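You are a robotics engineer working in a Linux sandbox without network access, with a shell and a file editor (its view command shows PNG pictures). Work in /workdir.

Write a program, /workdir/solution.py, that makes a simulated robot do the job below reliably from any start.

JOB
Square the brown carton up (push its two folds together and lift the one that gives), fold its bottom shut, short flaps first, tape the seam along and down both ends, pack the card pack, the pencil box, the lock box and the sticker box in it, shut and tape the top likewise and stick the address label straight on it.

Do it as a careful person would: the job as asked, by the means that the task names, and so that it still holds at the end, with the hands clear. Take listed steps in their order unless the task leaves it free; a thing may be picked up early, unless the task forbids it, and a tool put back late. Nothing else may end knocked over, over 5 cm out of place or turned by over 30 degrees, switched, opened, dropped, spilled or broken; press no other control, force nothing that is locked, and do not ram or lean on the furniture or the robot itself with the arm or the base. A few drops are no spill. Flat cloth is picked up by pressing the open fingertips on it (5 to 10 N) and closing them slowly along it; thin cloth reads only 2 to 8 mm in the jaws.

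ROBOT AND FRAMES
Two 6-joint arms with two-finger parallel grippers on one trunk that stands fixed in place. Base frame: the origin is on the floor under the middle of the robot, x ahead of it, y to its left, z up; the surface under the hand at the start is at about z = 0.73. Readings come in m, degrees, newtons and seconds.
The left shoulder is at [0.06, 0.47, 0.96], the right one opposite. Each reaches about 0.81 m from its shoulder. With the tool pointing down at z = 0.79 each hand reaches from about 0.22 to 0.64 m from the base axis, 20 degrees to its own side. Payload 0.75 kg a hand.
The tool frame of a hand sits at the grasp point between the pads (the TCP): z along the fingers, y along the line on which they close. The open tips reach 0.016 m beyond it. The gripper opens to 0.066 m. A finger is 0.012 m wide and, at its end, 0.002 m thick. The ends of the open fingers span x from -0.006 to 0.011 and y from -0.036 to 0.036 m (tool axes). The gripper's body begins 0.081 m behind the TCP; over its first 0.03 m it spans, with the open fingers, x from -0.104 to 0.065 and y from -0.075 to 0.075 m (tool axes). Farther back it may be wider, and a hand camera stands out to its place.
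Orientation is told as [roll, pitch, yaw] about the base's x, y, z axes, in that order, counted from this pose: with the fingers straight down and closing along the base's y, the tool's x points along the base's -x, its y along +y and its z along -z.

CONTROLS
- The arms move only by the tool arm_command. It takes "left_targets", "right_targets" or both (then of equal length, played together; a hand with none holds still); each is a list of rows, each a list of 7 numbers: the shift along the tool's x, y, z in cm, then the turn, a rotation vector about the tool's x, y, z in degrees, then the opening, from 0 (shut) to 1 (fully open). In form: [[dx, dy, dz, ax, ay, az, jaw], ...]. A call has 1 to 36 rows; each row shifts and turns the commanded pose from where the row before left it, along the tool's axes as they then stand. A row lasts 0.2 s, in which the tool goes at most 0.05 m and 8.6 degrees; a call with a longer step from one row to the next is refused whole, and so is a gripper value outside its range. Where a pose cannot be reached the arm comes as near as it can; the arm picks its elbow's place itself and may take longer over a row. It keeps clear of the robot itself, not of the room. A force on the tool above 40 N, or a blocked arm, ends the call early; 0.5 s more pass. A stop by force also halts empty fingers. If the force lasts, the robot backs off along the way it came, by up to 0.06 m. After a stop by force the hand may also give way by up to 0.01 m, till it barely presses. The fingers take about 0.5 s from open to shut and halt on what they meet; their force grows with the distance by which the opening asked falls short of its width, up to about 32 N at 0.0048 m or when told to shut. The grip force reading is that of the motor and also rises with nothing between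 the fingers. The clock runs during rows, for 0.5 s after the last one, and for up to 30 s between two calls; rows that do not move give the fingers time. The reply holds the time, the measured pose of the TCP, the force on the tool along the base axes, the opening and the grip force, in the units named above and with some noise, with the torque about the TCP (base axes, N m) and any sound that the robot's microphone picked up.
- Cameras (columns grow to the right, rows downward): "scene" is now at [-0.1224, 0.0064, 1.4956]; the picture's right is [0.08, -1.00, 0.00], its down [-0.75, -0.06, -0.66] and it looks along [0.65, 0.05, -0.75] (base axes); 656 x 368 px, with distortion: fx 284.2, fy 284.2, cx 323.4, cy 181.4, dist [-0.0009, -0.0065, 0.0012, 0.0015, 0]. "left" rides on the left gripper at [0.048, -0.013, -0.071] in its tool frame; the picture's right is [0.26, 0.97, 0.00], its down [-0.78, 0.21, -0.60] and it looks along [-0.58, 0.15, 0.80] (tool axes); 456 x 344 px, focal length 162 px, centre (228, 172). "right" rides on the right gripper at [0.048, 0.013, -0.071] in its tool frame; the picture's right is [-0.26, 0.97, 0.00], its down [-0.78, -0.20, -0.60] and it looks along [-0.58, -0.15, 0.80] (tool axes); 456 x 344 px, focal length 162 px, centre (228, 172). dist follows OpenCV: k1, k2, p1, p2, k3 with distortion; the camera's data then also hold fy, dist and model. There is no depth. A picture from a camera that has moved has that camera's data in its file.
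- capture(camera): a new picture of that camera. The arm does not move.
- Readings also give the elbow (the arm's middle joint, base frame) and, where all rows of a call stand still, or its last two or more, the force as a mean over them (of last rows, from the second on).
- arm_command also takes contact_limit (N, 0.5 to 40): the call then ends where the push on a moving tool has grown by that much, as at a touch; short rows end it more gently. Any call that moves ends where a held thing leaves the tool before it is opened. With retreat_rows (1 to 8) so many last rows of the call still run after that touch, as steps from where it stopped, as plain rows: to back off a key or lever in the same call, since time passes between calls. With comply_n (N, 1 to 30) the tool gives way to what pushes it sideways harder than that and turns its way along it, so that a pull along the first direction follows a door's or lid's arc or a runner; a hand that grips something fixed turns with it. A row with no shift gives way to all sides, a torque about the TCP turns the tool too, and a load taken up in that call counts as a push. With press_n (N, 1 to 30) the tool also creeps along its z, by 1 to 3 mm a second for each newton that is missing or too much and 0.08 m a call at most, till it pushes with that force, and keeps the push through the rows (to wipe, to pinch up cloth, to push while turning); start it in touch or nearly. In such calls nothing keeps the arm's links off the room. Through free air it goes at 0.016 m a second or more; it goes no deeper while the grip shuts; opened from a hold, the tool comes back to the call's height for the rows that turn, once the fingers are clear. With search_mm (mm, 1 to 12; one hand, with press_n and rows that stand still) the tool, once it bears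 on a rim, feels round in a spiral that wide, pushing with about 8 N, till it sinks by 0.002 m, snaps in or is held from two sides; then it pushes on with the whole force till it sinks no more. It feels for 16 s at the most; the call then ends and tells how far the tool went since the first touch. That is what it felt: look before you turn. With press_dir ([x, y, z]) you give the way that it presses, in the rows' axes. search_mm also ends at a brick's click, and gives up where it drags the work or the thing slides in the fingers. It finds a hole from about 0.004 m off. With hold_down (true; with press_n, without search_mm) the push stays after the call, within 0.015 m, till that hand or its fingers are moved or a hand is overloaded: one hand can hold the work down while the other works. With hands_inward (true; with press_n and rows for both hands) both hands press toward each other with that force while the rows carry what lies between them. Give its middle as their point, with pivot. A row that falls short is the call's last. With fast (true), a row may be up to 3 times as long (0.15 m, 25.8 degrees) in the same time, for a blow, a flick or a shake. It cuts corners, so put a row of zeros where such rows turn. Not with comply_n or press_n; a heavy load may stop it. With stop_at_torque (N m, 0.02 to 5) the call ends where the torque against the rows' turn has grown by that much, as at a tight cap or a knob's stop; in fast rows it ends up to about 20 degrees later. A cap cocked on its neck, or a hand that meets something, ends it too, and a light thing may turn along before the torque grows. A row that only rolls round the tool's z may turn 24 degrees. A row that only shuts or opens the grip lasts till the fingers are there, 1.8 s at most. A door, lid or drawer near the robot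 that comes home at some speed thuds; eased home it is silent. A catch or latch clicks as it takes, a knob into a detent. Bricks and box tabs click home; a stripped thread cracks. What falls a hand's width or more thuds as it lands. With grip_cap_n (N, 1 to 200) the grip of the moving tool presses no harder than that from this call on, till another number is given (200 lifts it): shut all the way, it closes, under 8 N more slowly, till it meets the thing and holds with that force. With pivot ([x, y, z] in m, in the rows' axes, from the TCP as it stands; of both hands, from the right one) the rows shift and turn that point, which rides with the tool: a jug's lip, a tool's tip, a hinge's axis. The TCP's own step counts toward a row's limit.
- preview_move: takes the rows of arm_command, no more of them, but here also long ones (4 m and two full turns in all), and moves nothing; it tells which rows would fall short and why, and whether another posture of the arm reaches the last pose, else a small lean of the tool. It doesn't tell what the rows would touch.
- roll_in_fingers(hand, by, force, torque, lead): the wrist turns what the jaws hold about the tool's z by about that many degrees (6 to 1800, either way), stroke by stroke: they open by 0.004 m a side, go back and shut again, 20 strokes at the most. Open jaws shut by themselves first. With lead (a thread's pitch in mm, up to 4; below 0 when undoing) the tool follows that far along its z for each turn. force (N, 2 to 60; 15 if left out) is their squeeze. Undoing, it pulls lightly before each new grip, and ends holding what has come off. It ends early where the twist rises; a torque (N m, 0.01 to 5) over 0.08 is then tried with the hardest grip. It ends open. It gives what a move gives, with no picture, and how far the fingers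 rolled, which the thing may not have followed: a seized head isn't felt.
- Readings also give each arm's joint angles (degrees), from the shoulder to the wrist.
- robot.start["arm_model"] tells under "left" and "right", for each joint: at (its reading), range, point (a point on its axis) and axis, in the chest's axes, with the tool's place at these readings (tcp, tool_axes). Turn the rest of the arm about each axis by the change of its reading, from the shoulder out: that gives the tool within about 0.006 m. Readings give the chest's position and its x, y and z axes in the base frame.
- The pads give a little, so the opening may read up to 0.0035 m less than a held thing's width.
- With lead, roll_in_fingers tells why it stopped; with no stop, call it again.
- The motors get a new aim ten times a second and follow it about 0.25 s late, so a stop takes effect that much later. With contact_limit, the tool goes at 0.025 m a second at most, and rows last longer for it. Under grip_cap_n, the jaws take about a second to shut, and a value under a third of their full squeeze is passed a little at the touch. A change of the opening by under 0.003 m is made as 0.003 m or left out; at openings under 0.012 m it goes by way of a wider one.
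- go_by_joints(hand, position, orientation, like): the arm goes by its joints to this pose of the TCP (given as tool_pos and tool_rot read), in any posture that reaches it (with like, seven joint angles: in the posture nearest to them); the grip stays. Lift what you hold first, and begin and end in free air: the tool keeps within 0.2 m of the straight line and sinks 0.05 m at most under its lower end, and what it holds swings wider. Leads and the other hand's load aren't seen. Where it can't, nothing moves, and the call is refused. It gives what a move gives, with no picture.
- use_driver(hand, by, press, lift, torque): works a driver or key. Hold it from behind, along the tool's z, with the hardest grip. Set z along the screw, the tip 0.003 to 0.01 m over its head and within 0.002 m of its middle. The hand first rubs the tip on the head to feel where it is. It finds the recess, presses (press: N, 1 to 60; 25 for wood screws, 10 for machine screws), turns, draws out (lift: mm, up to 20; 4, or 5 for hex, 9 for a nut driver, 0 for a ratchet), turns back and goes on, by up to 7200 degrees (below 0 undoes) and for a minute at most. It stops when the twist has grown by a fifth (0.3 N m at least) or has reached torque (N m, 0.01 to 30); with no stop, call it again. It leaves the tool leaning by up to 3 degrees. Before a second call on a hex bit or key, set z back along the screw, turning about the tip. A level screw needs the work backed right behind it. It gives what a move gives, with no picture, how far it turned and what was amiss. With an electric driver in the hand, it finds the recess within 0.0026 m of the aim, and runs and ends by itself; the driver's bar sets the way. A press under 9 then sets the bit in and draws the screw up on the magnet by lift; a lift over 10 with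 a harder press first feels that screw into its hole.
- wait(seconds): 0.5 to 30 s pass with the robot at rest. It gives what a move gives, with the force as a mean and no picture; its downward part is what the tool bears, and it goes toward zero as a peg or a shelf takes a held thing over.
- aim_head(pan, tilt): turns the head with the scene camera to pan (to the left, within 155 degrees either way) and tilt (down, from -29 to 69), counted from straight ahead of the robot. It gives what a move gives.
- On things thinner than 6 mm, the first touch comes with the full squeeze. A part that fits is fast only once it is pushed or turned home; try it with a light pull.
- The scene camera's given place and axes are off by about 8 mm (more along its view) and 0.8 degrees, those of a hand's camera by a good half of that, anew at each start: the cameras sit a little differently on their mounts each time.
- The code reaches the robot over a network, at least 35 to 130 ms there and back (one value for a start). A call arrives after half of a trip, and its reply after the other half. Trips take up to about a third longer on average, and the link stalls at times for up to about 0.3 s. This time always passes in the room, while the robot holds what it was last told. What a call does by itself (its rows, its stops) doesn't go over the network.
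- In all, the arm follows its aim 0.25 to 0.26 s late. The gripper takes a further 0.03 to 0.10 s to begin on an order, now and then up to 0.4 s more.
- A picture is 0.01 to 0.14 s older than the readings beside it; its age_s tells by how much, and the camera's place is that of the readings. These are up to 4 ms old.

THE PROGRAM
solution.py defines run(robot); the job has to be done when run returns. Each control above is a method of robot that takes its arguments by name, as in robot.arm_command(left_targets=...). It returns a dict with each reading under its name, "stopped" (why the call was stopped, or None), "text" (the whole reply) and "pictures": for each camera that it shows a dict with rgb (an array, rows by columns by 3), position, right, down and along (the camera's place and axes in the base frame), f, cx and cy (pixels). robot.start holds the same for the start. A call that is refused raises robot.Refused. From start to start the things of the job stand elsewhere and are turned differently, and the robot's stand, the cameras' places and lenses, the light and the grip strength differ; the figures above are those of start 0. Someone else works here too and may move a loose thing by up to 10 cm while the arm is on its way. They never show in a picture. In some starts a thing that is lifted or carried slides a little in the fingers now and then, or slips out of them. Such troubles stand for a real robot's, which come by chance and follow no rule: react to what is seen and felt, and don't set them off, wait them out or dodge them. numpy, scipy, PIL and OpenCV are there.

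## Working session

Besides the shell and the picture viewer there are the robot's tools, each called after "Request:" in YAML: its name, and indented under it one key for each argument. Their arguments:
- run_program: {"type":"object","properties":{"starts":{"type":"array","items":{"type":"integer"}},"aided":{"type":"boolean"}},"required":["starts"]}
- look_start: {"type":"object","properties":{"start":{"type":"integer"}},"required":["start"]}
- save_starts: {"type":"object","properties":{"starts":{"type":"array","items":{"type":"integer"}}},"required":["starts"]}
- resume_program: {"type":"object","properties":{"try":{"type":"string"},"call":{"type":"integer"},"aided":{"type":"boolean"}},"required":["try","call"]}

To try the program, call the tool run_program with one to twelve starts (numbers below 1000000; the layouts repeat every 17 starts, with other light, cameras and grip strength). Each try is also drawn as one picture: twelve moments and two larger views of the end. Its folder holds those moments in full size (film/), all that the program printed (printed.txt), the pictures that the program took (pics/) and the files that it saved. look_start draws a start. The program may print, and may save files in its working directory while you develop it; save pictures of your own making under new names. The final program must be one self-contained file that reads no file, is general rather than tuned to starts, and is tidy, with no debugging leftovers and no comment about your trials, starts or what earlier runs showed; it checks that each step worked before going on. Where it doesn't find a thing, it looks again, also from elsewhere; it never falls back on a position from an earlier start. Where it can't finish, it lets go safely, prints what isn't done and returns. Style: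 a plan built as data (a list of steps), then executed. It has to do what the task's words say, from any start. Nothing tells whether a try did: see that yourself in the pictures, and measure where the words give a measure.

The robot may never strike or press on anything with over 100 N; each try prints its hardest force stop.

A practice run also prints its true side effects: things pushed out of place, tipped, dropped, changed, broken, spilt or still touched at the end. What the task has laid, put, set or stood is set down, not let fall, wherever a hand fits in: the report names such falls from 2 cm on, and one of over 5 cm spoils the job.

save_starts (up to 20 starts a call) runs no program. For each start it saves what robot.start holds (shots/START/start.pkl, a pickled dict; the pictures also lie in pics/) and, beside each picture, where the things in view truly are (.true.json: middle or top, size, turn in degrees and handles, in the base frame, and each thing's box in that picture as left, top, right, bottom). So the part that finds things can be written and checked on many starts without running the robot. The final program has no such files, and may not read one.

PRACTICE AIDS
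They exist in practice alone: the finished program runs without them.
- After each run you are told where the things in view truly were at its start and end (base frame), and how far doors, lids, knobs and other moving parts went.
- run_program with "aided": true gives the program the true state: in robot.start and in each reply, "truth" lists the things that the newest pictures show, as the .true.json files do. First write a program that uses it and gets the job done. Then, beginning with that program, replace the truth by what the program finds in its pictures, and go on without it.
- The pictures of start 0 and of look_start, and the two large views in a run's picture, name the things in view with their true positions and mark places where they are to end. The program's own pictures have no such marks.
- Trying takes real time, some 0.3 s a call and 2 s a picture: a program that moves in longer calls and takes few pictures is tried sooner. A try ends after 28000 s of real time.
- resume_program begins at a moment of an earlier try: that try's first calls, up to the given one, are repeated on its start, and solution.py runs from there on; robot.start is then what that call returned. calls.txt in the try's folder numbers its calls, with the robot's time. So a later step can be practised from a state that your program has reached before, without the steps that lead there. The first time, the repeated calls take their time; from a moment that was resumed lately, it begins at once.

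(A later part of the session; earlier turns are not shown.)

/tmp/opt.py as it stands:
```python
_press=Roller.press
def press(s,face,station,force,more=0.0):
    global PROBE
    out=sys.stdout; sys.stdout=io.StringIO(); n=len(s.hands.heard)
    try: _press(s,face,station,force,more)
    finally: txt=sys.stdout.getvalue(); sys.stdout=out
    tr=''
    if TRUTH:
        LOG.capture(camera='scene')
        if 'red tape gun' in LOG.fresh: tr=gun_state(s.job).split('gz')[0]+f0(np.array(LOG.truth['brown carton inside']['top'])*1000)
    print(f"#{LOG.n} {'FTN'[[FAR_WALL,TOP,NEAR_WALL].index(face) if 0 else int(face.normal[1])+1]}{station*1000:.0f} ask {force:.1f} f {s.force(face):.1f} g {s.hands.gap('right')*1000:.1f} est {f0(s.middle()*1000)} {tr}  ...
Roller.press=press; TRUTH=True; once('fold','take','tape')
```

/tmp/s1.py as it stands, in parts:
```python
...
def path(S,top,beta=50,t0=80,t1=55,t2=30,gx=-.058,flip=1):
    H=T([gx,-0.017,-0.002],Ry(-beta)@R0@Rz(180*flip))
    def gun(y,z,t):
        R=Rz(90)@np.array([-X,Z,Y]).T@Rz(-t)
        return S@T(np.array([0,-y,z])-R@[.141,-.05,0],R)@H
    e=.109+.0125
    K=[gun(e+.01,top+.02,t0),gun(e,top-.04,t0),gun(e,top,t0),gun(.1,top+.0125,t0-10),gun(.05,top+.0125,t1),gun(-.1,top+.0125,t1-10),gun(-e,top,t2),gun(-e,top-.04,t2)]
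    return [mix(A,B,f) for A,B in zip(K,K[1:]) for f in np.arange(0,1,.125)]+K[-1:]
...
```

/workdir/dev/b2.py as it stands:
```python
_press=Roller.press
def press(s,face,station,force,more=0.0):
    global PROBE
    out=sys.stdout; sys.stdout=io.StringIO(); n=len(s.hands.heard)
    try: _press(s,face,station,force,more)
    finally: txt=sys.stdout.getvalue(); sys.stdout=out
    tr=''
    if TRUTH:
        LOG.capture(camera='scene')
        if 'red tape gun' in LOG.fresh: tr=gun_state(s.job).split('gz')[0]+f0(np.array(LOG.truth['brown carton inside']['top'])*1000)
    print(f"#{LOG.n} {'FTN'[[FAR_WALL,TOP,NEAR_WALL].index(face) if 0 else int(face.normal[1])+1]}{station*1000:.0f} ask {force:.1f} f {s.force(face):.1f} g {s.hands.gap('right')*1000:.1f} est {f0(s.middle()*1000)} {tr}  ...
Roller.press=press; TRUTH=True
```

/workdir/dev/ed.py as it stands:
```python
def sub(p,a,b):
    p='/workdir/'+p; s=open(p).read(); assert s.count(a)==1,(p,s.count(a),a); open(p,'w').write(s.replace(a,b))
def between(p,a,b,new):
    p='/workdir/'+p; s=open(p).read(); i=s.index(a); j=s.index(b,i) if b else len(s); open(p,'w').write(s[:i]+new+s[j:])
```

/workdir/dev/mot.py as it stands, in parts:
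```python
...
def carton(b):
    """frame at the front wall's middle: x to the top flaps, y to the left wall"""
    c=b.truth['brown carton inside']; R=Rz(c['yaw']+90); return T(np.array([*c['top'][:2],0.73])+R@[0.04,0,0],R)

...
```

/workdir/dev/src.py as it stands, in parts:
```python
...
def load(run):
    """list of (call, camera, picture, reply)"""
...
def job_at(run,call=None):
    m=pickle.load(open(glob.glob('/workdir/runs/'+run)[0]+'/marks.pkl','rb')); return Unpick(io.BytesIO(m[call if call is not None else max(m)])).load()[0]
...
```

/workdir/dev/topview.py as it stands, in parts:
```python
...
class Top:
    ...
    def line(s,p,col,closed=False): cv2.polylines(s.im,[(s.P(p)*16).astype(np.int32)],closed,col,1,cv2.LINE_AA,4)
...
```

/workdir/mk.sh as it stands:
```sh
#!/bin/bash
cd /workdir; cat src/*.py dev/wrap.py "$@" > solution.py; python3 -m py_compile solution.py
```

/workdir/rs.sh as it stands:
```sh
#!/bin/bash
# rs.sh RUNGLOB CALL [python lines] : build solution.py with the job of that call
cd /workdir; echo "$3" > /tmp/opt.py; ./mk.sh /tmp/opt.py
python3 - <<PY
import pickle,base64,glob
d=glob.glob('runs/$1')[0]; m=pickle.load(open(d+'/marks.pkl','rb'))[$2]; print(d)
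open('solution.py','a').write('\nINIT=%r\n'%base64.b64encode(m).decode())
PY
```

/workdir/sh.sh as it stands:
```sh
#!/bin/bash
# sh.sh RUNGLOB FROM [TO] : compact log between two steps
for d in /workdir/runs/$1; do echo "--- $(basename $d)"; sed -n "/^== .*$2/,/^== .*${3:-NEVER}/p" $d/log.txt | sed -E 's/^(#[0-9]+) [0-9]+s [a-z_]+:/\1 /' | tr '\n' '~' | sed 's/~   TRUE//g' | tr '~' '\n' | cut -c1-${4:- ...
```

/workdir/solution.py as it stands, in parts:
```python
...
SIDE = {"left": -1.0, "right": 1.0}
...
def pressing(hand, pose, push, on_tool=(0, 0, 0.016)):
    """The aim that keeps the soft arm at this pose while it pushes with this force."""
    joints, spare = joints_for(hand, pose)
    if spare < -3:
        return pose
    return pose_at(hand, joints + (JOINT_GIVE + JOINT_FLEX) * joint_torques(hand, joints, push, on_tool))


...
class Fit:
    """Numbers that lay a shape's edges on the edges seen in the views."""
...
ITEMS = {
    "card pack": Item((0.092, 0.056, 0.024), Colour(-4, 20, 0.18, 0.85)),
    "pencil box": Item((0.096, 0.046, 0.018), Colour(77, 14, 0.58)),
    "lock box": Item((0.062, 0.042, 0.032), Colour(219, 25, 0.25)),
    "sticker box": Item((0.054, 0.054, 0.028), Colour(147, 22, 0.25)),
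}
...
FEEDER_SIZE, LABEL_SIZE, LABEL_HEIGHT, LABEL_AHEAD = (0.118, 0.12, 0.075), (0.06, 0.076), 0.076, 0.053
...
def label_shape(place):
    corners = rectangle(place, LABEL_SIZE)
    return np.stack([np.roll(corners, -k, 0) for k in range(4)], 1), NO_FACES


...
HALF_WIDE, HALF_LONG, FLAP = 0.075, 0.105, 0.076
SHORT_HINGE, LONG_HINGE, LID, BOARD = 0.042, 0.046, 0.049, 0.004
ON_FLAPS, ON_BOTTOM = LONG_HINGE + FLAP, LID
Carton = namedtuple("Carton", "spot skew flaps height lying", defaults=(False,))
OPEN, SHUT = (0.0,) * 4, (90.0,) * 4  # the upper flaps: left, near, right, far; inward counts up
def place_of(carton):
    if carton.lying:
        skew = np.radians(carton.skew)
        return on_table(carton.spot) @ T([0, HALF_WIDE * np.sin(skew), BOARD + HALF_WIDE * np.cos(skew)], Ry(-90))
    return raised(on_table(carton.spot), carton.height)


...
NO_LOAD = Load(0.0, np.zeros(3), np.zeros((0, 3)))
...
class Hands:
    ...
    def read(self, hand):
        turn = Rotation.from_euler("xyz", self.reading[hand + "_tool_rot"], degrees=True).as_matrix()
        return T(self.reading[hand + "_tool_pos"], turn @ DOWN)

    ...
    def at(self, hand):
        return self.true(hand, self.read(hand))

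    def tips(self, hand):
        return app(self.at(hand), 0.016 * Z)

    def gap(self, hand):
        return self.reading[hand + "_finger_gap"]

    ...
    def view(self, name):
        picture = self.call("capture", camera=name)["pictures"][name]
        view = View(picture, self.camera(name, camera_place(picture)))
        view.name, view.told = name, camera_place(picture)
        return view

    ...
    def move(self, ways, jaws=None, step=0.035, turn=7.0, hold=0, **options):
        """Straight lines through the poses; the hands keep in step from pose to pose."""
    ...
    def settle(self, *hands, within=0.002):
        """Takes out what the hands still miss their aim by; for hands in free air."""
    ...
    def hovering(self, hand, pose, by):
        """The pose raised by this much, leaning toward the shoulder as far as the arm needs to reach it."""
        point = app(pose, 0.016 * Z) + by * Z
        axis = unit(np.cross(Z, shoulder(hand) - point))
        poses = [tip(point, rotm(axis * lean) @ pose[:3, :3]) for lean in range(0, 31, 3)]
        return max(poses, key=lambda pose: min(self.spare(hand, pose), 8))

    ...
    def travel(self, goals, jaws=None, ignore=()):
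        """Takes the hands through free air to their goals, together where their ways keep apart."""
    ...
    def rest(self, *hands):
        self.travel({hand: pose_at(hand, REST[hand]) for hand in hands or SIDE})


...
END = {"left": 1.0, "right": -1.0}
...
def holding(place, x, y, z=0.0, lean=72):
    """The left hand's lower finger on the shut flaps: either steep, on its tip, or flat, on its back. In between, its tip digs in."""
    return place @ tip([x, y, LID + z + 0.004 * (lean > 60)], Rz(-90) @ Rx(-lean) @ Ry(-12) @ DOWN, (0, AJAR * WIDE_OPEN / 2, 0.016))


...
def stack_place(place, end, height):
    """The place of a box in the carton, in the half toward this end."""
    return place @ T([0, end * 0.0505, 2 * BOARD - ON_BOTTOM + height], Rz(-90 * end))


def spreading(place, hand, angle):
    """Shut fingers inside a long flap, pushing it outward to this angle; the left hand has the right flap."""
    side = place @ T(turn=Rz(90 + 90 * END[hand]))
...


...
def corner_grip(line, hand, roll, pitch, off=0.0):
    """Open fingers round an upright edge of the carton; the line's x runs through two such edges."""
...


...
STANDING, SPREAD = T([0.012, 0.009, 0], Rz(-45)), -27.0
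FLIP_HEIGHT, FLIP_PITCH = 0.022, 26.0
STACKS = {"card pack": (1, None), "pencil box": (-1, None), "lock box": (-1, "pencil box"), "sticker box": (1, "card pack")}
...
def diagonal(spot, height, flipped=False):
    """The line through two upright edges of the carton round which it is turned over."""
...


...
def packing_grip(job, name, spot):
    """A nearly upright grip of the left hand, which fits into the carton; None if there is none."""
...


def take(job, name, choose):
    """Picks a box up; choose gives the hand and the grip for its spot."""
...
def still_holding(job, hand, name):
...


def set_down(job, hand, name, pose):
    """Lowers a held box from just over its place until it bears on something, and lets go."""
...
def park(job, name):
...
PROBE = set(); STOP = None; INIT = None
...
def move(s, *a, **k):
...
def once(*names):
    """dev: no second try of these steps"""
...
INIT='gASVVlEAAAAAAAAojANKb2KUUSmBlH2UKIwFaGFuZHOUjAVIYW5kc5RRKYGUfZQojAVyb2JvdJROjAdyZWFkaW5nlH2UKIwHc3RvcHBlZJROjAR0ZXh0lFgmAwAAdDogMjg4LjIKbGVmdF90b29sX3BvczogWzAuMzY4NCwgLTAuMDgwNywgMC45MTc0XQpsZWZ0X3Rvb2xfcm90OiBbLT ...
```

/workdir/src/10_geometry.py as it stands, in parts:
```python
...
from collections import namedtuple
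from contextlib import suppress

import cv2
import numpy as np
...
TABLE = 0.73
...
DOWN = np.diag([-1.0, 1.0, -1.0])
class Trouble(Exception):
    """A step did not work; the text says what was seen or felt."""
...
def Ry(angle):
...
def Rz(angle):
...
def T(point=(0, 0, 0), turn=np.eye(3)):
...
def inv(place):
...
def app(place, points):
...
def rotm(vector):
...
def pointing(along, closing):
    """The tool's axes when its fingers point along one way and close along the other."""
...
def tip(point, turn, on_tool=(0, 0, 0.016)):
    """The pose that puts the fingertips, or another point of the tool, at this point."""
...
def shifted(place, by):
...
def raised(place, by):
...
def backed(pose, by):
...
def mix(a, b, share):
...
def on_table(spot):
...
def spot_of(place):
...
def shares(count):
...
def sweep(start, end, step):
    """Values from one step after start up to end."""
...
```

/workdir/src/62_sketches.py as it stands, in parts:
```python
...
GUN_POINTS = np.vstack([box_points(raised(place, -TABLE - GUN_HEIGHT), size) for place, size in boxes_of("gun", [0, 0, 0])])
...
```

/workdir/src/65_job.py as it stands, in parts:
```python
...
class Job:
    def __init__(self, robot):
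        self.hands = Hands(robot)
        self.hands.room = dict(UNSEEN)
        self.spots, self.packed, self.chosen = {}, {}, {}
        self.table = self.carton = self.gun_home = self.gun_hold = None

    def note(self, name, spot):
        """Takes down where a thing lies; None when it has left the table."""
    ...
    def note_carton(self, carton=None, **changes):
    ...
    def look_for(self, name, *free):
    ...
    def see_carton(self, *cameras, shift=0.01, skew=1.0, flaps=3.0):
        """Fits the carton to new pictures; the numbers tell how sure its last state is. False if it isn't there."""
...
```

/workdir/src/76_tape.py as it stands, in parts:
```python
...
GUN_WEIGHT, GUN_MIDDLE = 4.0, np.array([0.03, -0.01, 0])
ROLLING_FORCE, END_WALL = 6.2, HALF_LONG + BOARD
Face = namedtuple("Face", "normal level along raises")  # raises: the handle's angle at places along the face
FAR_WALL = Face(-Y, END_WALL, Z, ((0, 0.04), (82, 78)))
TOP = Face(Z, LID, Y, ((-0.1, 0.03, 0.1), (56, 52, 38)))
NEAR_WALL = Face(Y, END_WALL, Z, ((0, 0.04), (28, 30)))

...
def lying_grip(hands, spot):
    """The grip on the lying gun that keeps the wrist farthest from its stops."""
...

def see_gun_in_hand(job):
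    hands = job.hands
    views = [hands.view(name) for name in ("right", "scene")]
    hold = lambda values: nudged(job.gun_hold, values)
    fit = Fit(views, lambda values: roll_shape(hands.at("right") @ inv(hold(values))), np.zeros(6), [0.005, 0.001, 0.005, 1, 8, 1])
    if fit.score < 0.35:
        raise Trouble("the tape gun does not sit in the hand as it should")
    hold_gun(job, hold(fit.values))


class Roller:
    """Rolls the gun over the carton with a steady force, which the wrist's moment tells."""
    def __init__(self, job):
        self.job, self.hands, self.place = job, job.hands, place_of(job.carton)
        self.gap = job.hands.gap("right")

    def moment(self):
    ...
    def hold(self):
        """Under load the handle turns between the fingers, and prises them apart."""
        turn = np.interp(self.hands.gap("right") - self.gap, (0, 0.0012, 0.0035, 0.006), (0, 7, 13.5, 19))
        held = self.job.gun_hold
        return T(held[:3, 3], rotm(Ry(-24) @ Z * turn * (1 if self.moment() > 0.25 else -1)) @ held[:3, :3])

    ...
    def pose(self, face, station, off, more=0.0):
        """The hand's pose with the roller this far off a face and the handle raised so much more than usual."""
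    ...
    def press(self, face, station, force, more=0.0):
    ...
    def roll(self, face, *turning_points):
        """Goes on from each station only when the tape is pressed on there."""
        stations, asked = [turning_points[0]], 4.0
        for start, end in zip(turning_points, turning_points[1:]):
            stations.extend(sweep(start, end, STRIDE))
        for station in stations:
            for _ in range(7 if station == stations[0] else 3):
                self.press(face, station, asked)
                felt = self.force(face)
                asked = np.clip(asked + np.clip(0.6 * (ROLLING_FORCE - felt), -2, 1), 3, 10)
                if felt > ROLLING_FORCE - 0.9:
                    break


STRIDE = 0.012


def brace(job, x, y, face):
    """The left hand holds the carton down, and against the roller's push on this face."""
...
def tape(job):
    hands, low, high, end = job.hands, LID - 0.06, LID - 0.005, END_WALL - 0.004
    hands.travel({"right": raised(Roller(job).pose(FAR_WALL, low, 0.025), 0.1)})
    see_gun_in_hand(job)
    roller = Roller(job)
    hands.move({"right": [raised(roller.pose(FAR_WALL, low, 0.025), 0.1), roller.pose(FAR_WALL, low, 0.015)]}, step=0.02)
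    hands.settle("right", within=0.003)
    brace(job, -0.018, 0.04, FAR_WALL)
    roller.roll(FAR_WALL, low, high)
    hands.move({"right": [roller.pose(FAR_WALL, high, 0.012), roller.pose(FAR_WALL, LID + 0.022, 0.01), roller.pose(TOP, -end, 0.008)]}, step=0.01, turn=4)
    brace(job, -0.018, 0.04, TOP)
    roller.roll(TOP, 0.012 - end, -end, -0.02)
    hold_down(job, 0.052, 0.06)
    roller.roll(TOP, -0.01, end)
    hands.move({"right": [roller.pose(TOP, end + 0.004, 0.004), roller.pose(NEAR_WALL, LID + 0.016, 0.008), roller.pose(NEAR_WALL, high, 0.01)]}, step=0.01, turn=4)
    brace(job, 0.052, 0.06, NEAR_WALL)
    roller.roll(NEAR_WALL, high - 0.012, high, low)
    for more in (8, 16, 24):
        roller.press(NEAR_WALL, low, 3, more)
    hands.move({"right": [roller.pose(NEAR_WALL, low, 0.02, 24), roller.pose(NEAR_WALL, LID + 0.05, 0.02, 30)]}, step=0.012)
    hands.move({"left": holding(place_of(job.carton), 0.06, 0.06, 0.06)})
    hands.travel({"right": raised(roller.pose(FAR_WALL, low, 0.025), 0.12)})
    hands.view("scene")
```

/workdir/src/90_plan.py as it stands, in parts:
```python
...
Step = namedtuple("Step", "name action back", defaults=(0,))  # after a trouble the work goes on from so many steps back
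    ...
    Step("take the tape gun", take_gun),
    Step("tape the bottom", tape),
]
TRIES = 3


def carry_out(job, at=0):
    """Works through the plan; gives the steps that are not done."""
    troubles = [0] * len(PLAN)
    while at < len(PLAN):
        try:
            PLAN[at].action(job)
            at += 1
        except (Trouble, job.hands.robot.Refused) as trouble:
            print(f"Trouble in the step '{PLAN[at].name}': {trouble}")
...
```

```bash
cd /workdir && cat > /tmp/e.py <<'E'
exec(open('/workdir/dev/ed.py').read())
p='src/76_tape.py'
sub(p,'''ROLLING_FORCE, END_WALL = 6.2, HALF_LONG + BOARD''','''ROLLING_FORCE, STRIDE, END_WALL = 6.2, 0.012, HALF_LONG + BOARD''')
sub(p,'''NEAR_WALL = Face(Y, END_WALL, Z, ((0, 0.04), (28, 30)))''','''NEAR_WALL = Face(Y, END_WALL, Z, ((-0.008, 0.02), (34, 30)))''')
sub(p,'''def see_gun_in_hand(job):''','''def put_gun_back(job):
    hands = job.hands
    grip = lying_grip(hands, job.gun_home)
    hands.travel({"right": raised(grip, 0.1)})
    hands.settle("right", within=0.003)
    hands.move({"right": raised(grip, 0.012)}, step=0.012)
    hands.load["right"] = NO_LOAD
    hands.move({"right": pressing("right", grip, -2 * Z)}, step=0.005)
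    hands.grip({"right": 1})
    hands.move({"right": raised(grip, 0.075)}, step=0.02)
    job.note("gun", job.gun_home)
    job.look_for("gun", "right")


def see_gun_in_hand(job):''')
sub(p,'''        self.gap = job.hands.gap("right")
''','''        self.gap, self.face = job.hands.gap("right"), FAR_WALL
''')
sub(p,'''(1 if self.moment() > 0.25 else -1)''','''(1 if self.face is NEAR_WALL else -1)''')
sub(p,'''        stations, asked = [turning_points[0]], 4.0
''','''        stations, asked, self.face = [turning_points[0]], 4.0, face
''')
sub(p,'''STRIDE = 0.012


''','')
between(p,'''    for more in (8, 16, 24):''',None,'''    for more in (4, 8, 12):
        roller.press(NEAR_WALL, low, 4, more)
    hands.move({"right": [roller.pose(NEAR_WALL, low + 0.01, 0.025, 12), roller.pose(NEAR_WALL, LID + 0.05, 0.03, 25)]}, step=0.012)
    hands.move({"left": holding(place_of(job.carton), 0.06, 0.06, 0.06)})
    hands.rest("left")


''')
sub(p,'''LID - 0.06, LID - 0.005''','''LID - 0.057, LID - 0.005''')
open('/workdir/src/77_turn.py','w').write('''# ---------------------------------------------------------------- turning the carton over and packing it

SQUEEZE, MID_AIR = 12.0, T([0.385, -0.04, TABLE + 0.204], Rz(100))


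def turn_over(job):
    """Both hands clamp the carton by two opposite upright edges and roll it over between them."""
    hands = job.hands
    hands.rest()
    if not job.see_carton(*SIDE, shift=0.015, flaps=0.5):
        raise Trouble("the carton is not where it was")
    start, end = diagonal(job.carton.spot, ON_FLAPS - FLIP_HEIGHT), diagonal(job.chosen["packing"], ON_BOTTOM + FLIP_HEIGHT, True)

    def clamp(states, force=SQUEEZE, **pace):
        hands.move({hand: [pressing(hand, corner_grip(line, hand, *state), -END[hand] * force * line[:3, 0]) for line, *state in states]
                    for hand in SIDE}, **pace)
        if force and np.linalg.norm(hands.tips("left") - hands.tips("right")) < 0.175:
            raise Trouble("the carton is not between the hands")

    hands.travel({hand: hands.hovering(hand, corner_grip(start, hand, 0, FLIP_PITCH, 0.045), 0.02) for hand in SIDE}, {hand: 1 for hand in SIDE})
    clamp([(start, 0, FLIP_PITCH, 0.04)], 0, step=0.012)
    hands.settle(*SIDE, within=0.003)
    clamp([(start, 0, FLIP_PITCH, 0.005)], 0, step=0.01)
    clamp([(start, 0, FLIP_PITCH)], step=0.008)
    leg = lambda low, share: T([*mix(low, MID_AIR, share ** 2)[:2, 3], mix(low, MID_AIR, share)[2, 3]], mix(low, MID_AIR, share ** 2)[:3, :3])
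    clamp([(leg(start, share), 0, FLIP_PITCH * (1 - share)) for share in shares(7)], step=0.015, turn=5)
    clamp([(MID_AIR, roll, 0) for roll in sweep(0, 180, 6)], turn=6.5)
    clamp([(leg(end, 1 - share), 180, -FLIP_PITCH * share) for share in shares(9)[:-1]], step=0.015, turn=5)
    clamp([(raised(end, -0.005), 180, -FLIP_PITCH)], step=0.005)
    clamp([(end, 180, -FLIP_PITCH, 0.02), (raised(end, 0.015), 180, -FLIP_PITCH, 0.045)], 0, step=0.01)
    job.note_carton(Carton(job.chosen["packing"], 0.0, OPEN, ON_BOTTOM))
    hands.rest()
    if not job.see_carton(*SIDE, shift=0.015, flaps=6):
        raise Trouble("the carton does not stand on its bottom")


def spread_flaps(job):
    """Bends the long flaps outward, so that the hand fits in between them."""
    hands, place = job.hands, place_of(job.carton)
    hands.travel({hand: raised(spreading(place, hand, 14), 0.045) for hand in SIDE}, {hand: 0 for hand in SIDE})
    hands.move({hand: spreading(place, hand, 14) for hand in SIDE}, step=0.015)
    outward = lambda hand, angle: place[:3, :3] @ Rz(90 + 90 * END[hand]) @ Ry(-angle) @ X
    hands.move({hand: [pressing(hand, spreading(place, hand, angle), 6 * outward(hand, angle)) for angle in sweep(0, -58, 6)] for hand in SIDE}, step=0.008)
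    hands.move({hand: [spreading(place, hand, -12), raised(spreading(place, hand, -12), 0.05)] for hand in SIDE}, step=0.015)
    job.note_carton(flaps=(SPREAD, job.carton.flaps[1], SPREAD, job.carton.flaps[3]))
    hands.rest()
    if not job.see_carton(*SIDE, flaps=(10, 3, 10, 3)) or max(job.carton.flaps[::2]) > -15:
        raise Trouble("the long flaps have not stayed open")


def pack(job, name):
    """Stacks a box in one half of the carton."""
    hands, (end, under) = job.hands, STACKS[name]

    def choose():
        grip = packing_grip(job, name, job.spots[name])
        if grip is None:
            raise Trouble(f"the {name} lies where the hand cannot take it for packing")
        return "left", grip

    if packing_grip(job, name, job.look_for(name, "left")) is None:
        park(job, name)
    _, grip = take(job, name, choose)
    grip = T(turn=Rz(180 - spot_of(grip)[2])) @ grip
    inside = lambda: stack_place(place_of(job.carton), end, ITEMS[under].size[2] if under else 0) @ grip
    above = lambda: raised(inside(), TABLE + 0.195 - inside()[2, 3])
    hands.travel({"left": above()})
    still_holding(job, "left", name)
    job.see_carton("right", shift=0.004, flaps=2)
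    hands.move({"left": above()})
    hands.settle("left")
    hands.move({"left": raised(inside(), 0.015)}, step=0.015)
    set_down(job, "left", name, inside())
    hands.move({"left": above()}, step=0.02)
    job.packed[name] = inside() @ inv(grip)


''')
open('/workdir/src/80_label.py','w').write('''# ---------------------------------------------------------------- the label

PEEL = ((-0.014, -0.026, 0.015, 25), (-0.008, -0.024, 0.023, 40), (0, -0.02, 0.031, 55), (0.008, -0.014, 0.04, 65), (0.024, 0, 0.06, 70))
LABEL_GOAL = T([0.036, 0, LID], Rz(-90))


def label_pinch(label, x, y, z, pitch):
    """The left hand's fingers above and under a corner of the label."""
    return label @ tip([x, y, z], Ry(pitch) @ pointing(X, Z))


def see_label(job, label, *cameras, spread=(0.006, 0.006, 5)):
    """The place of the label that lies level near this place, or None."""
    views = [job.hands.view(name) for name in ("scene", *cameras)]
    place = lambda values: label @ T([*values[:2], 0], Rz(values[2]))
    fit = Fit(views, lambda values: label_shape(place(values)), np.zeros(3), spread)
    return place(fit.values) if fit.score > 0.4 and fit.seen > 5 else None


def take_label(job):
    hands = job.hands
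    label = on_table(job.look_for("feeder", "left")) @ T([-LABEL_AHEAD, 0, LABEL_HEIGHT])
    hands.travel({"left": label_pinch(label, -0.07, -0.01, 0.04, 25)}, {"left": 0.3})
    label = see_label(job, label, "left")
    if label is None:
        raise Trouble("the label is not on its feeder")
    hands.move({"left": label_pinch(label, -0.045, -0.026, 0.003, 12)}, step=0.012)
    hands.settle("left", within=0.0015)
    hands.move({"left": label_pinch(label, -0.017, -0.026, 0.003, 12)}, step=0.008)
    hands.grip({"left": 0})
    if not 0.0002 < hands.gap("left") < 0.002:
        hands.grip({"left": 0.3})
        hands.move({"left": label_pinch(label, -0.06, -0.026, 0.01, 15)}, step=0.01)
        raise Trouble("the label is not between the fingers")
    job.label_pinch = app(inv(label), hands.tips("left"))
    hands.move({"left": [label_pinch(label, *state) for state in PEEL]}, step=0.004, turn=4)


def stick_label(job):
    """The left hand lays the label on the lid, and lets go once the right hand holds it down."""
    hands = job.hands
    job.see_carton("right", flaps=0.5)
    goal, (x, y, _) = place_of(job.carton) @ LABEL_GOAL, job.label_pinch
    laying = lambda z: label_pinch(goal, x + 0.1 * z, y, z, 29)
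    dab = lambda x, y, z: goal @ tip([x, y, z], Rz(110) @ Ry(-25) @ DOWN)
    hands.travel({"left": laying(0.07), "right": shifted(dab(0.015, 0, 0.08), -0.06 * goal[:3, 1])}, {"right": 0})
    hands.move({"left": laying(0.035)}, step=0.012)
    hands.settle("left")
    hands.move({"left": pressing("left", laying(0.002), -2 * Z)}, step=0.005)
    hands.move({"right": [dab(0.012, 0, 0.04), dab(0.012, 0, 0.005), pressing("right", dab(0.012, 0, 0), -8 * Z)]}, step=0.012)
    hands.grip({"left": 0.15})
    hands.move({"left": [backed(laying(0.002), 0.015), backed(laying(0.004), 0.05)]}, step=0.005)
    hands.rest("left")
    for x, y in ((-0.018, -0.026), (-0.018, 0.026), (0.018, 0.026), (0.018, -0.026), (0, 0)):
        hands.move({"right": [raised(hands.at("right"), 0.016), dab(x, y, 0.012), dab(x, y, 0), pressing("right", dab(x, y, 0), -8 * Z)]}, step=0.01)
    hands.move({"right": dab(0, 0, 0.05)}, step=0.015)
    hands.rest()
    label = see_label(job, goal, *SIDE, spread=(0.012, 0.012, 10))
    if label is None:
        raise Trouble("the label is not on the carton")
    print("label", spot_of(inv(goal) @ label))


''')
between('src/90_plan.py','''    Step("tape the bottom", tape),''',''']
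TRIES''','''    Step("tape the bottom", tape),
    Step("put the gun back", put_gun_back),
    Step("turn the carton over", turn_over),
    Step("spread its long flaps", spread_flaps),
    *(Step("pack the " + name, partial(pack, name=name)) for name in ITEMS),
    Step("fold the top's short flaps", fold_short_flaps),
    Step("fold the top's long flaps", fold_long_flaps, 1),
    Step("take the tape gun again", take_gun),
    Step("tape the top", tape),
    Step("put the gun away", put_gun_back),
    Step("take the label", take_label),
    Step("stick the label on", stick_label),
''')
sub('src/10_geometry.py','from contextlib import suppress\n','from contextlib import suppress\nfrom functools import partial\n')
sub('src/65_job.py','self.gun_home = self.gun_hold = None','self.gun_home = self.gun_hold = self.label_pinch = None')
E
python3 /tmp/e.py; sed -i 's/TRUTH=True/TRUTH=False/' dev/b2.py
cat > /tmp/opt0.py <<'E'
E
./rs.sh 094_start14 165 "$(cat dev/b2.py); PROBE={'clamp','put_gun_back','spread_flaps'}; once('')
_roll=Roller.roll
def roll(s,face,*a):
    global TRUTH; TRUTH=face is NEAR_WALL; _roll(s,face,*a)
Roller.roll=roll"; cat > dev/fakerun.py <<'E'
"""offline dry run of the built solution.py from its INIT mark: ideal robot, no vision"""
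E
echo ok
```

```text
runs/094_start14
ok
```

Request:
resume_program:
  try: "094_start14"
  call: 165
  aided: true

```text
start 14: the program ran to its end; ended at 387 s after 95 calls; force stops 0; side effects: none; picture: runs/097_start14/film.png
truly, at the start (base frame, m): card pack middle [0.382, 0.125, 0.742], turned -87.0 degrees; brown carton inside top [0.447, -0.075, 0.808], turned -90.0 degrees; pencil box middle [0.55, 0.074, 0.739], turned -6.0 degrees; lock box middle [0.482, 0.229, 0.746], turned 33.0 degrees; sticker box middle [0.477, 0.318, 0.744], turned -27.0 degrees; address label middle [0.63, 0.16, 0.806], turned -90.0 degrees; brown carton front bottom flap middle [0.403, -0.075, 0.732], turned to 0.0 degrees (shut 90.0, open 0.0); brown carton left bottom flap middle [0.407, -0.045, 0.738], turned to 0.0 degrees (shut 90.0, open 0.0); brown carton back bottom flap middle [0.403, -0.225, 0.741], turned to 0.0 degrees (shut 90.0, open 0.0); brown carton left wall middle [0.487, -0.045, 0.738], turned to 2.0 degrees (shut 90.0, open 0.0); brown carton back wall middle [0.487, -0.225, 0.741], turned to 178.0 degrees (shut 90.0, open 0.0); brown carton left top flap middle [0.567, -0.045, 0.738], turned to 0.0 degrees (shut 90.0, open 0.0); brown carton front top flap middle [0.571, -0.075, 0.732], turned to 0.0 degrees (shut 90.0, open 0.0); brown carton back top flap middle [0.571, -0.225, 0.741], turned to 0.0 degrees (shut 90.0, open 0.0)
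truly, at the end (base frame, m): brown carton middle [0.377, -0.165, 0.851], turned -23.0 degrees; card pack middle [0.388, 0.396, 0.742], turned -179.0 degrees; brown carton inside top [0.408, -0.095, 0.891], turned -23.0 degrees; pencil box middle [0.546, 0.396, 0.739], turned -179.0 degrees; lock box middle [0.482, 0.229, 0.746], turned 33.0 degrees; sticker box middle [0.477, 0.318, 0.744], turned -27.0 degrees; address label middle [0.63, 0.16, 0.806], turned -90.0 degrees; red tape gun middle [0.571, -0.556, 0.759], turned 55.0 degrees; brown carton right bottom flap middle [0.474, -0.122, 0.893], turned to 89.9 degrees (shut 90.0, open 0.0); brown carton right top flap middle [0.508, -0.138, 0.772], turned to 0.9 degrees (shut 90.0, open 0.0); brown carton front top flap middle [0.377, -0.165, 0.768], turned to 0.1 degrees (shut 90.0, open 0.0); brown carton front bottom flap middle [0.393, -0.13, 0.897], turned to 90.2 degrees (shut 90.0, open 0.0); yellow t-shirt middle [0.53, -0.906, 0.762], its own corners (two of the hem, then the upper outer ends) [[0.451, -0.91, 0.731], [0.523, -0.901, 0.731], [0.579, -1.004, 0.731], [0.475, -0.829, 0.731]], the middle of its top edge [0.614, -0.928, 0.735], 21% lying open; brown carton left wall middle [0.313, -0.053, 0.851], turned to 87.6 degrees (shut 90.0, open 0.0); brown carton left bottom flap middle [0.347, -0.07, 0.893], turned to 89.9 degrees (shut 90.0, open 0.0); brown carton back bottom flap middle [0.429, -0.062, 0.897], turned to 90.2 degrees (shut 90.0, open 0.0)
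truly, parts that move: brown carton front bottom flap turns from 90 (shut) to 0 (open) degrees: 0 at the start, 0 to 90.3 on the way, 90.2 at the end; brown carton left bottom flap turns from 90 (shut) to 0 (open) degrees: 0 at the start, 0 to 90 on the way, 89.9 at the end; brown carton back bottom flap turns from 90 (shut) to 0 (open) degrees: 0 at the start, 0 to 90.3 on the way, 90.2 at the end; brown carton left wall turns from 90 (shut) to 0 (open) degrees: 2 at the start, 2 to 87.6 on the way, 87.6 at the end; brown carton back wall turns from 90 (shut) to 0 (open) degrees: 178 at the start, 178 to 178 on the way, 178 at the end; brown carton left top flap turns from 90 (shut) to 0 (open) degrees: 0 at the start, -0.6 to 0 on the way, -0.6 at the end; brown carton front top flap turns from 90 (shut) to 0 (open) degrees: 0 at the start, -1.8 to 0.1 on the way, 0.1 at the end; brown carton back top flap turns from 90 (shut) to 0 (open) degrees: 0 at the start, 0 to 0 on the way, 0 at the end
```

```bash
cd /workdir && ./sh.sh '097*' 'tape the' NEVER 190 | grep -v ' T-\?[0-9]* ask'
```

```text
--- 097_start14
== 165 [9] tape the bottom
#166 travel r 540,-171,1140 e -1,1,2 F -8,-3,-7 g 21.8 | 
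#169 move r 533,-166,1035 e 1,-1,-1 F 3,1,-3 g 21.8 | 
#170 move l 374,-81,913 e 12,-9,51 F 8,-7,23 g 4.4 | 
#171 F-8 ask 4.0 f 2.3 g 22.0 est 3,-130,-10  
#172 F-8 ask 5.0 f 5.0 g 22.0 est 2,-124,-13  
#173 F-8 ask 5.7 f 4.1 g 22.4 est 2,-125,-13  
#174 F-8 ask 6.7 f 6.8 g 23.3 est 2,-129,-12  
#175 F2 ask 6.4 f 7.6 g 23.8 est 3,-131,3  rip
#176 F13 ask 5.5 f 5.6 g 23.8 est 2,-130,8  
#177 F23 ask 5.9 f 5.8 g 23.8 est 1,-129,19  
#178 F34 ask 6.1 f 6.1 g 23.8 est 2,-129,29  rip
#179 F44 ask 6.2 f 6.2 g 23.8 est 0,-128,39  
#180 move r 431,-108,1099 e 1,2,3 F 4,7,0 g 22.0 | 
#181 move l 374,-81,914 e 16,-5,45 F 6,-3,19 g 5.3 | 
#195 move l 381,-13,913 e -0,2,-0 F 1,-1,3 g 8.8 | 
#196 move l 381,-12,910 e 9,-7,36 F -2,1,23 g 4.6 | 
#213 move r 161,34,1017 e 0,-1,-1 F 0,-0,-1 g 22.0 | 
#214 move l 381,-12,910 e 16,-7,44 F 4,-1,26 g 4.2 | 
#216 N32 ask 4.0 f 1.6 g 22.0 est -2,121,35 |roller -0,118,38 t 29 402,-99,891 
#218 N32 ask 5.0 f 2.9 g 22.0 est -1,118,31 |roller 3,119,30 t 30 403,-99,891 
#220 N32 ask 6.0 f 4.1 g 22.2 est -0,117,29 |roller 3,119,28 t 31 404,-98,891 rip
#222 N32 ask 7.0 f 6.1 g 22.4 est 2,116,29 |roller 1,117,28 t 31 404,-98,891 
#224 N38 ask 7.1 f 6.7 g 23.1 est -0,119,25 |roller 4,118,29 t 32 405,-98,891 
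#226 N44 ask 6.8 f 7.5 g 23.5 est 0,116,39 |roller 1,118,41 t 31 407,-97,891 
#228 N34 ask 6.0 f 5.0 g 23.5 est 1,115,36 |roller 1,118,37 t 30 408,-97,891 
#230 N34 ask 6.7 f 6.7 g 23.5 est 1,115,35 |roller 1,118,36 t 30 408,-97,891 
#232 N23 ask 6.4 f 4.6 g 23.5 est 1,115,25 |roller 1,117,28 t 29 408,-97,891 rip
#234 N23 ask 7.4 f 5.0 g 23.5 est 1,115,25 |roller 1,118,26 t 30 408,-97,891 
#236 N23 ask 8.1 f 7.8 g 23.5 est 1,115,24 |roller 3,118,25 t 30 408,-97,891 
#238 N13 ask 7.1 f 3.2 g 23.5 est 1,115,18 |roller 3,116,20 t 30 408,-97,891 
#240 N13 ask 8.1 f 6.2 g 23.5 est 0,114,16 |roller 3,117,18 t 30 408,-97,891 
#242 N2 ask 8.1 f 4.2 g 23.5 est 1,114,5 |roller 3,117,7 t 31 409,-97,891 rip
#244 N2 ask 9.1 f 6.0 g 23.5 est 1,114,4 |roller 3,118,5 t 32 409,-97,891 
#246 N-8 ask 9.2 f 4.7 g 23.8 est 2,115,-7 |roller 2,116,-3 t 32 409,-97,891 
#248 N-8 ask 10.0 f 9.6 g 23.8 est 2,115,-7 |roller 1,116,-3 t 32 409,-96,891 
#250 N-8 ask 4.0 f 1.3 g 23.8 est 0,115,-10 |roller 0,117,-6 t 36 410,-96,891 
#252 N-8 ask 4.0 f 2.7 g 23.8 est 1,115,-10 |roller 0,118,-6 t 41 410,-96,891 
#254 N-8 ask 4.0 f 3.1 g 23.8 est 1,116,-9 |roller 1,116,-5 t 44 410,-96,891 
#255 move r 200,16,1122 e -1,2,-3 F -1,0,-8 g 23.8 | snap
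#256 move l 385,-8,970 e 0,-0,-3 F 2,-1,-2 g 8.8 | 
#257 travel l 344,360,994 e -3,-1,0 F 5,-1,-1 g 8.8 |   BBF=90 FBF=90 LBF=90 LW=88 RBF=90 at 410,-96,893 yaw 68 |roller 5,149,103 t 55 gz 5,0 H -47,-22,-9 0,-47,7 M 0.24
   OWN at 406,-102,62 skew -1 flaps 90,90,90,90
== 258 [10] put the gun back
   STOP stopped in row 36 (right hand): the held thing left the tool; the commanded pose is now the measured one
Trouble what the right hand carried has slipped out of its fingers  BBF=90 FBF=90 LBF=90 LW=88 RBF=90 at 410,-96,893 yaw 68
real 220
```

```bash
cd /workdir && ls runs | tail -3 && ls runs/097_start14/film && tail -5 runs/097_start14/calls.txt | cut -c1-250
```

```text
095_start14
096_start14
097_start14
00_288s.png
01_311s.png
02_348s.png
03_352s.png
04_354s.png
05_357s.png
06_358s.png
07_361s.png
08_363s.png
09_365s.png
10_367s.png
11_387s.png
256 372.3 s arm_command
257 375.1 s arm_command
258 375.1 s capture
259 386.8 s arm_command
260 386.9 s capture
```

View /workdir/runs/097_start14/film.png

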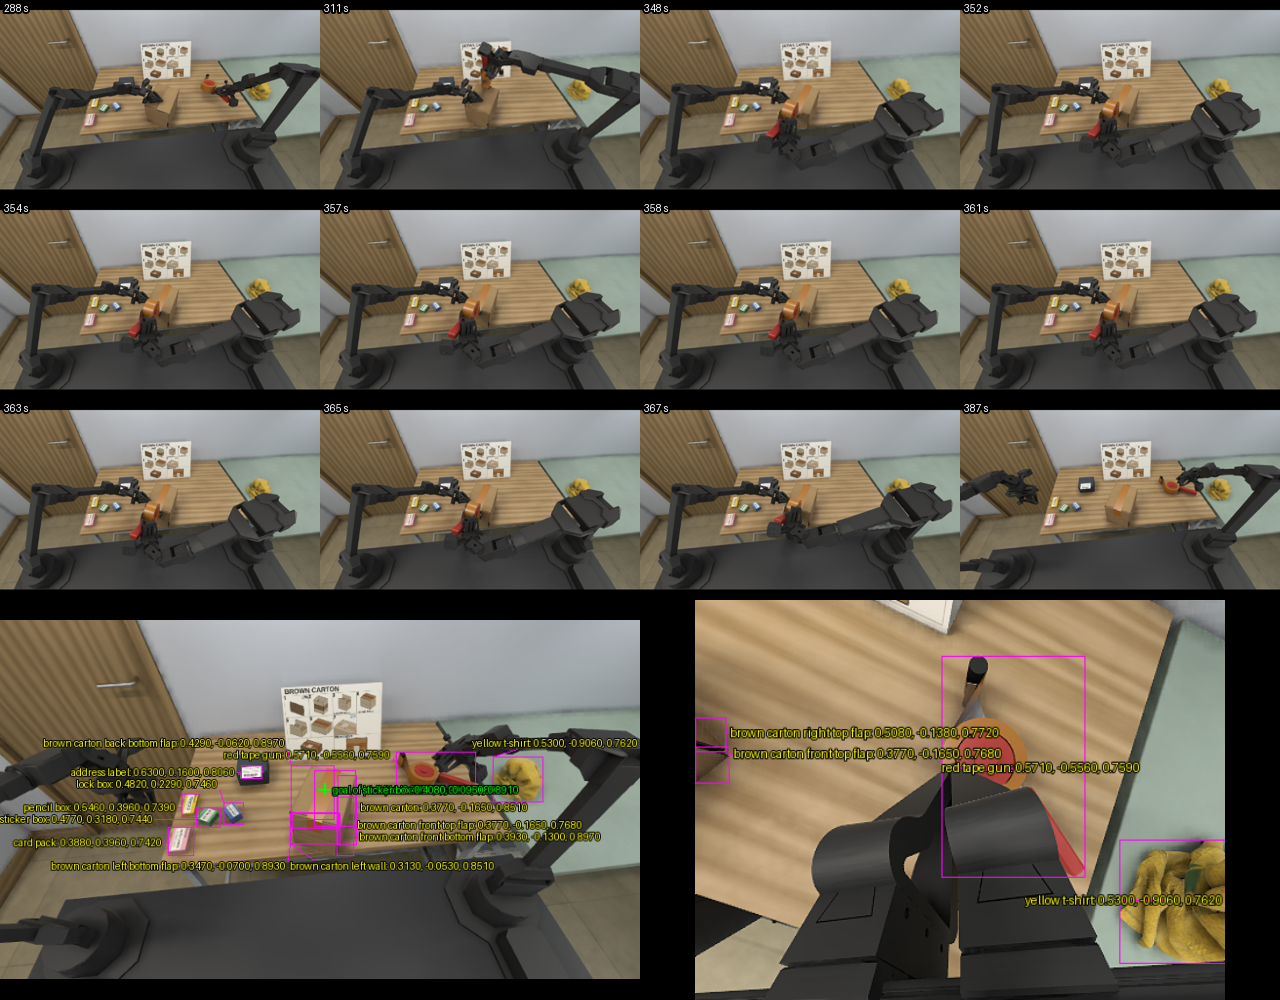

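```bash
cd /workdir && cat > /tmp/t1.py <<'E'
import sys,pickle; sys.path.insert(0,'/workdir/dev')
from src import *
L=pickle.load(open('runs/097_start14/log.pkl','rb'))
it=[i for i in L if i[0]=='arm_command'][-1]; prev=[i for i in L if i[0]=='arm_command'][-2]
print(it[2]['text'][:900])
r=prev[2]; p=T(r['right_tool_pos'],Rotation.from_euler('xyz',r['right_tool_rot'],degrees=True).as_matrix()@DOWN)
job=job_at('097_start14',258)
print('hold',job.gun_hold.round(3).tolist(), job.gun_home)
for k,row in enumerate(it[1]['right_targets']):
    p=p@T(np.array(row[:3])/100,rotm(row[3:6])); G=p@inv(job.gun_hold)
    if k%2: print(k+1,p[:3,3].round(3),'gun x',G[:3,0].round(2),'y',G[:3,1].round(2),'low',app(G,GUN_POINTS)[:,2].min().round(3),'step',np.linalg.norm(row[:3]).round(1),np.linalg.norm(row[3:6]).round(1))
E
python3 /tmp/t1.py; grep -l "held thing left" runs/*/log.txt runs/*/printed.txt 2>/dev/null | tr '\n' ' '
```

```text
t: 386.8
left_tool_pos: [0.3393, 0.363, 0.9945]
left_tool_rot: [-8.7, -9.2, -15.1]
left_ft_force: [2.8, -1.2, 0.2]
left_moment: [-0.05, -0.05, -0.03]
left_finger_gap: 0.0088
left_grip_force: 0.0
left_joint angles: [15.2, -15.8, 0.0, 120.3, 9.4, 66.6, -3.7]
left_elbow: [0.0371, 0.4758, 1.265]
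right_tool_pos: [0.5135, -0.4927, 0.9092]
right_tool_rot: [23.6, 33.9, -129.9]
right_ft_force: [0.9, -0.5, 0.6]
right_moment: [0.04, -0.04, 0.05]
right_finger_gap: 0.0
right_grip_force: 18.9
right_joint angles: [-8.6, 7.3, 0.0, 121.7, 47.7, 18.1, 86.9]
right_elbow: [0.156, -0.485, 1.25]
right joints allow a turn about the tool's z of: [90.0, -260.0]
chest position: [-0.0001, -0.0, 0.9601]
chest axes: [[1.0, 0.0, 0.0], [0.0, 1.0, 0.0], [0.0, 0.0, 1.0]]
head pan, tilt: [-6.0, 50.1]
heard: thud
stopped in row 36 (right hand): the held thing left the tool; the commanded pose is now the measured one
hold [[0.683, -0.026, 0.73, -0.049], [-0.03, -1.0, -0.007, -0.019], [0.73, -0.017, -0.683, -0.005], [0.0, 0.0, 0.0, 1.0]] [ 0.508 -0.476 10.85 ]
2 [0.193 0.027 1.175] gun x [ 0.68 -0.3  -0.67] y [ 0.63 -0.24  0.74] low 1.004 step 2.1 0.5
4 [0.262 0.006 1.167] gun x [ 0.57 -0.32 -0.76] y [ 0.65 -0.4   0.65] low 0.983 step 3.6 5.6
6 [ 0.329 -0.021  1.161] gun x [ 0.47 -0.31 -0.83] y [ 0.62 -0.55  0.55] low 0.965 step 3.6 5.6
8 [ 0.392 -0.059  1.156] gun x [ 0.37 -0.27 -0.89] y [ 0.55 -0.7   0.45] low 0.951 step 3.7 5.8
10 [ 0.449 -0.106  1.153] gun x [ 0.3  -0.2  -0.93] y [ 0.45 -0.83  0.33] low 0.944 step 3.7 6.0
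12 [ 0.5   -0.162  1.153] gun x [ 0.25 -0.12 -0.96] y [ 0.31 -0.93  0.2 ] low 0.942 step 3.8 6.1
14 [ 0.543 -0.226  1.156] gun x [ 0.23 -0.02 -0.97] y [ 0.16 -0.99  0.06] low 0.947 step 3.9 6.3
16 [ 0.576 -0.297  1.16 ] gun x [ 0.26  0.08 -0.96] y [-0.01 -1.   -0.09] low 0.955 step 4.0 6.4
18 [ 0.599 -0.374  1.167] gun x [ 0.32  0.17 -0.93] y [-0.17 -0.96 -0.23] low 0.967 step 4.1 6.6
20 [ 0.609 -0.456  1.176] gun x [ 0.41  0.24 -0.88] y [-0.31 -0.87 -0.38] low 0.986 step 4.2 6.7
22 [ 0.609 -0.497  1.156] gun x [ 0.44  0.34 -0.83] y [-0.41 -0.75 -0.52] low 0.979 step 2.5 6.8
24 [ 0.604 -0.495  1.108] gun x [ 0.42  0.49 -0.76] y [-0.49 -0.59 -0.64] low 0.95 step 2.4 7.0
26 [ 0.593 -0.494  1.068] gun x [ 0.44  0.6  -0.67] y [-0.58 -0.39 -0.72] low 0.925 step 2.0 7.0
28 [ 0.58  -0.493  1.032] gun x [ 0.48  0.68 -0.56] y [-0.65 -0.16 -0.75] low 0.896 step 1.9 7.1
30 [ 0.565 -0.494  0.998] gun x [ 0.54  0.71 -0.45] y [-0.69  0.08 -0.72] low 0.874 step 1.9 7.1
32 [ 0.548 -0.495  0.966] gun x [ 0.63  0.7  -0.35] y [-0.7   0.31 -0.64] low 0.857 step 1.8 7.2
34 [ 0.528 -0.497  0.936] gun x [ 0.72  0.64 -0.27] y [-0.67  0.53 -0.52] low 0.842 step 1.8 7.3
36 [ 0.506 -0.501  0.907] gun x [ 0.81  0.54 -0.22] y [-0.58  0.72 -0.38] low 0.83 step 1.8 7.3
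runs/075_start1/log.txt runs/075_start16/log.txt runs/093_start14/log.txt runs/097_start14/log.txt runs/010_start12/printed.txt runs/037_start12/printed.txt runs/038_start12/printed.txt runs/060_start12/printed.txt 
```

```bash
cd /workdir && ./rs.sh 097_start14 258 "
def body(job):
    h=job.hands; grip=lying_grip(h,job.gun_home); path=h.route('right',raised(grip,.1),0); print(len(path))
    h.play({'right':path[:20]}); probe()
    for k in range(20,len(path),3):
        h.play({'right':path[k:k+3]}); probe()
    h.view('right'); h.call('wait',seconds=3); probe()
"
```

```text
runs/097_start14
```

Request:
resume_program:
  try: "097_start14"
  call: 258
  aided: true

```text
start 14: the program ran to its end; ended at 396 s after 19 calls; force stops 0; side effects: parcel gun is still touched; picture: runs/098_start14/film.png
truly, at the start (base frame, m): card pack middle [0.382, 0.125, 0.742], turned -87.0 degrees; brown carton inside top [0.447, -0.075, 0.808], turned -90.0 degrees; pencil box middle [0.55, 0.074, 0.739], turned -6.0 degrees; lock box middle [0.482, 0.229, 0.746], turned 33.0 degrees; sticker box middle [0.477, 0.318, 0.744], turned -27.0 degrees; address label middle [0.63, 0.16, 0.806], turned -90.0 degrees; brown carton front bottom flap middle [0.403, -0.075, 0.732], turned to 0.0 degrees (shut 90.0, open 0.0); brown carton left bottom flap middle [0.407, -0.045, 0.738], turned to 0.0 degrees (shut 90.0, open 0.0); brown carton back bottom flap middle [0.403, -0.225, 0.741], turned to 0.0 degrees (shut 90.0, open 0.0); brown carton left wall middle [0.487, -0.045, 0.738], turned to 2.0 degrees (shut 90.0, open 0.0); brown carton back wall middle [0.487, -0.225, 0.741], turned to 178.0 degrees (shut 90.0, open 0.0); brown carton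 left top flap middle [0.567, -0.045, 0.738], turned to 0.0 degrees (shut 90.0, open 0.0); brown carton front top flap middle [0.571, -0.075, 0.732], turned to 0.0 degrees (shut 90.0, open 0.0); brown carton back top flap middle [0.571, -0.225, 0.741], turned to 0.0 degrees (shut 90.0, open 0.0)
truly, at the end (base frame, m): brown carton middle [0.377, -0.165, 0.851], turned -23.0 degrees; card pack middle [0.388, 0.396, 0.742], turned -179.0 degrees; brown carton inside top [0.408, -0.095, 0.891], turned -23.0 degrees; pencil box middle [0.546, 0.396, 0.739], turned -179.0 degrees; lock box middle [0.482, 0.229, 0.746], turned 33.0 degrees; sticker box middle [0.477, 0.318, 0.744], turned -27.0 degrees; address label middle [0.63, 0.16, 0.806], turned -90.0 degrees; red tape gun middle [0.511, -0.474, 0.852], turned 12.0 degrees; brown carton front top flap middle [0.377, -0.165, 0.768], turned to 0.1 degrees (shut 90.0, open 0.0); brown carton right top flap middle [0.508, -0.138, 0.772], turned to 0.9 degrees (shut 90.0, open 0.0); brown carton front bottom flap middle [0.393, -0.13, 0.897], turned to 90.2 degrees (shut 90.0, open 0.0); brown carton right bottom flap middle [0.474, -0.122, 0.893], turned to 89.9 degrees (shut 90.0, open 0.0); yellow t-shirt middle [0.53, -0.906, 0.762], its own corners (two of the hem, then the upper outer ends) [[0.451, -0.91, 0.731], [0.523, -0.901, 0.731], [0.579, -1.004, 0.731], [0.475, -0.829, 0.731]], the middle of its top edge [0.614, -0.928, 0.735], 21% lying open; brown carton left wall middle [0.313, -0.053, 0.851], turned to 87.6 degrees (shut 90.0, open 0.0); brown carton back bottom flap middle [0.429, -0.062, 0.897], turned to 90.2 degrees (shut 90.0, open 0.0); brown carton left bottom flap middle [0.347, -0.07, 0.893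], turned to 89.9 degrees (shut 90.0, open 0.0)
truly, parts that move: brown carton front bottom flap turns from 90 (shut) to 0 (open) degrees: 0 at the start, 0 to 90.3 on the way, 90.2 at the end; brown carton left bottom flap turns from 90 (shut) to 0 (open) degrees: 0 at the start, 0 to 90 on the way, 89.9 at the end; brown carton back bottom flap turns from 90 (shut) to 0 (open) degrees: 0 at the start, 0 to 90.3 on the way, 90.2 at the end; brown carton left wall turns from 90 (shut) to 0 (open) degrees: 2 at the start, 2 to 87.6 on the way, 87.6 at the end; brown carton back wall turns from 90 (shut) to 0 (open) degrees: 178 at the start, 178 to 178 on the way, 178 at the end; brown carton left top flap turns from 90 (shut) to 0 (open) degrees: 0 at the start, -0.6 to 0 on the way, -0.6 at the end; brown carton front top flap turns from 90 (shut) to 0 (open) degrees: 0 at the start, -1.8 to 0.1 on the way, 0.1 at the end; brown carton back top flap turns from 90 (shut) to 0 (open) degrees: 0 at the start, 0 to 0 on the way, 0 at the end
```

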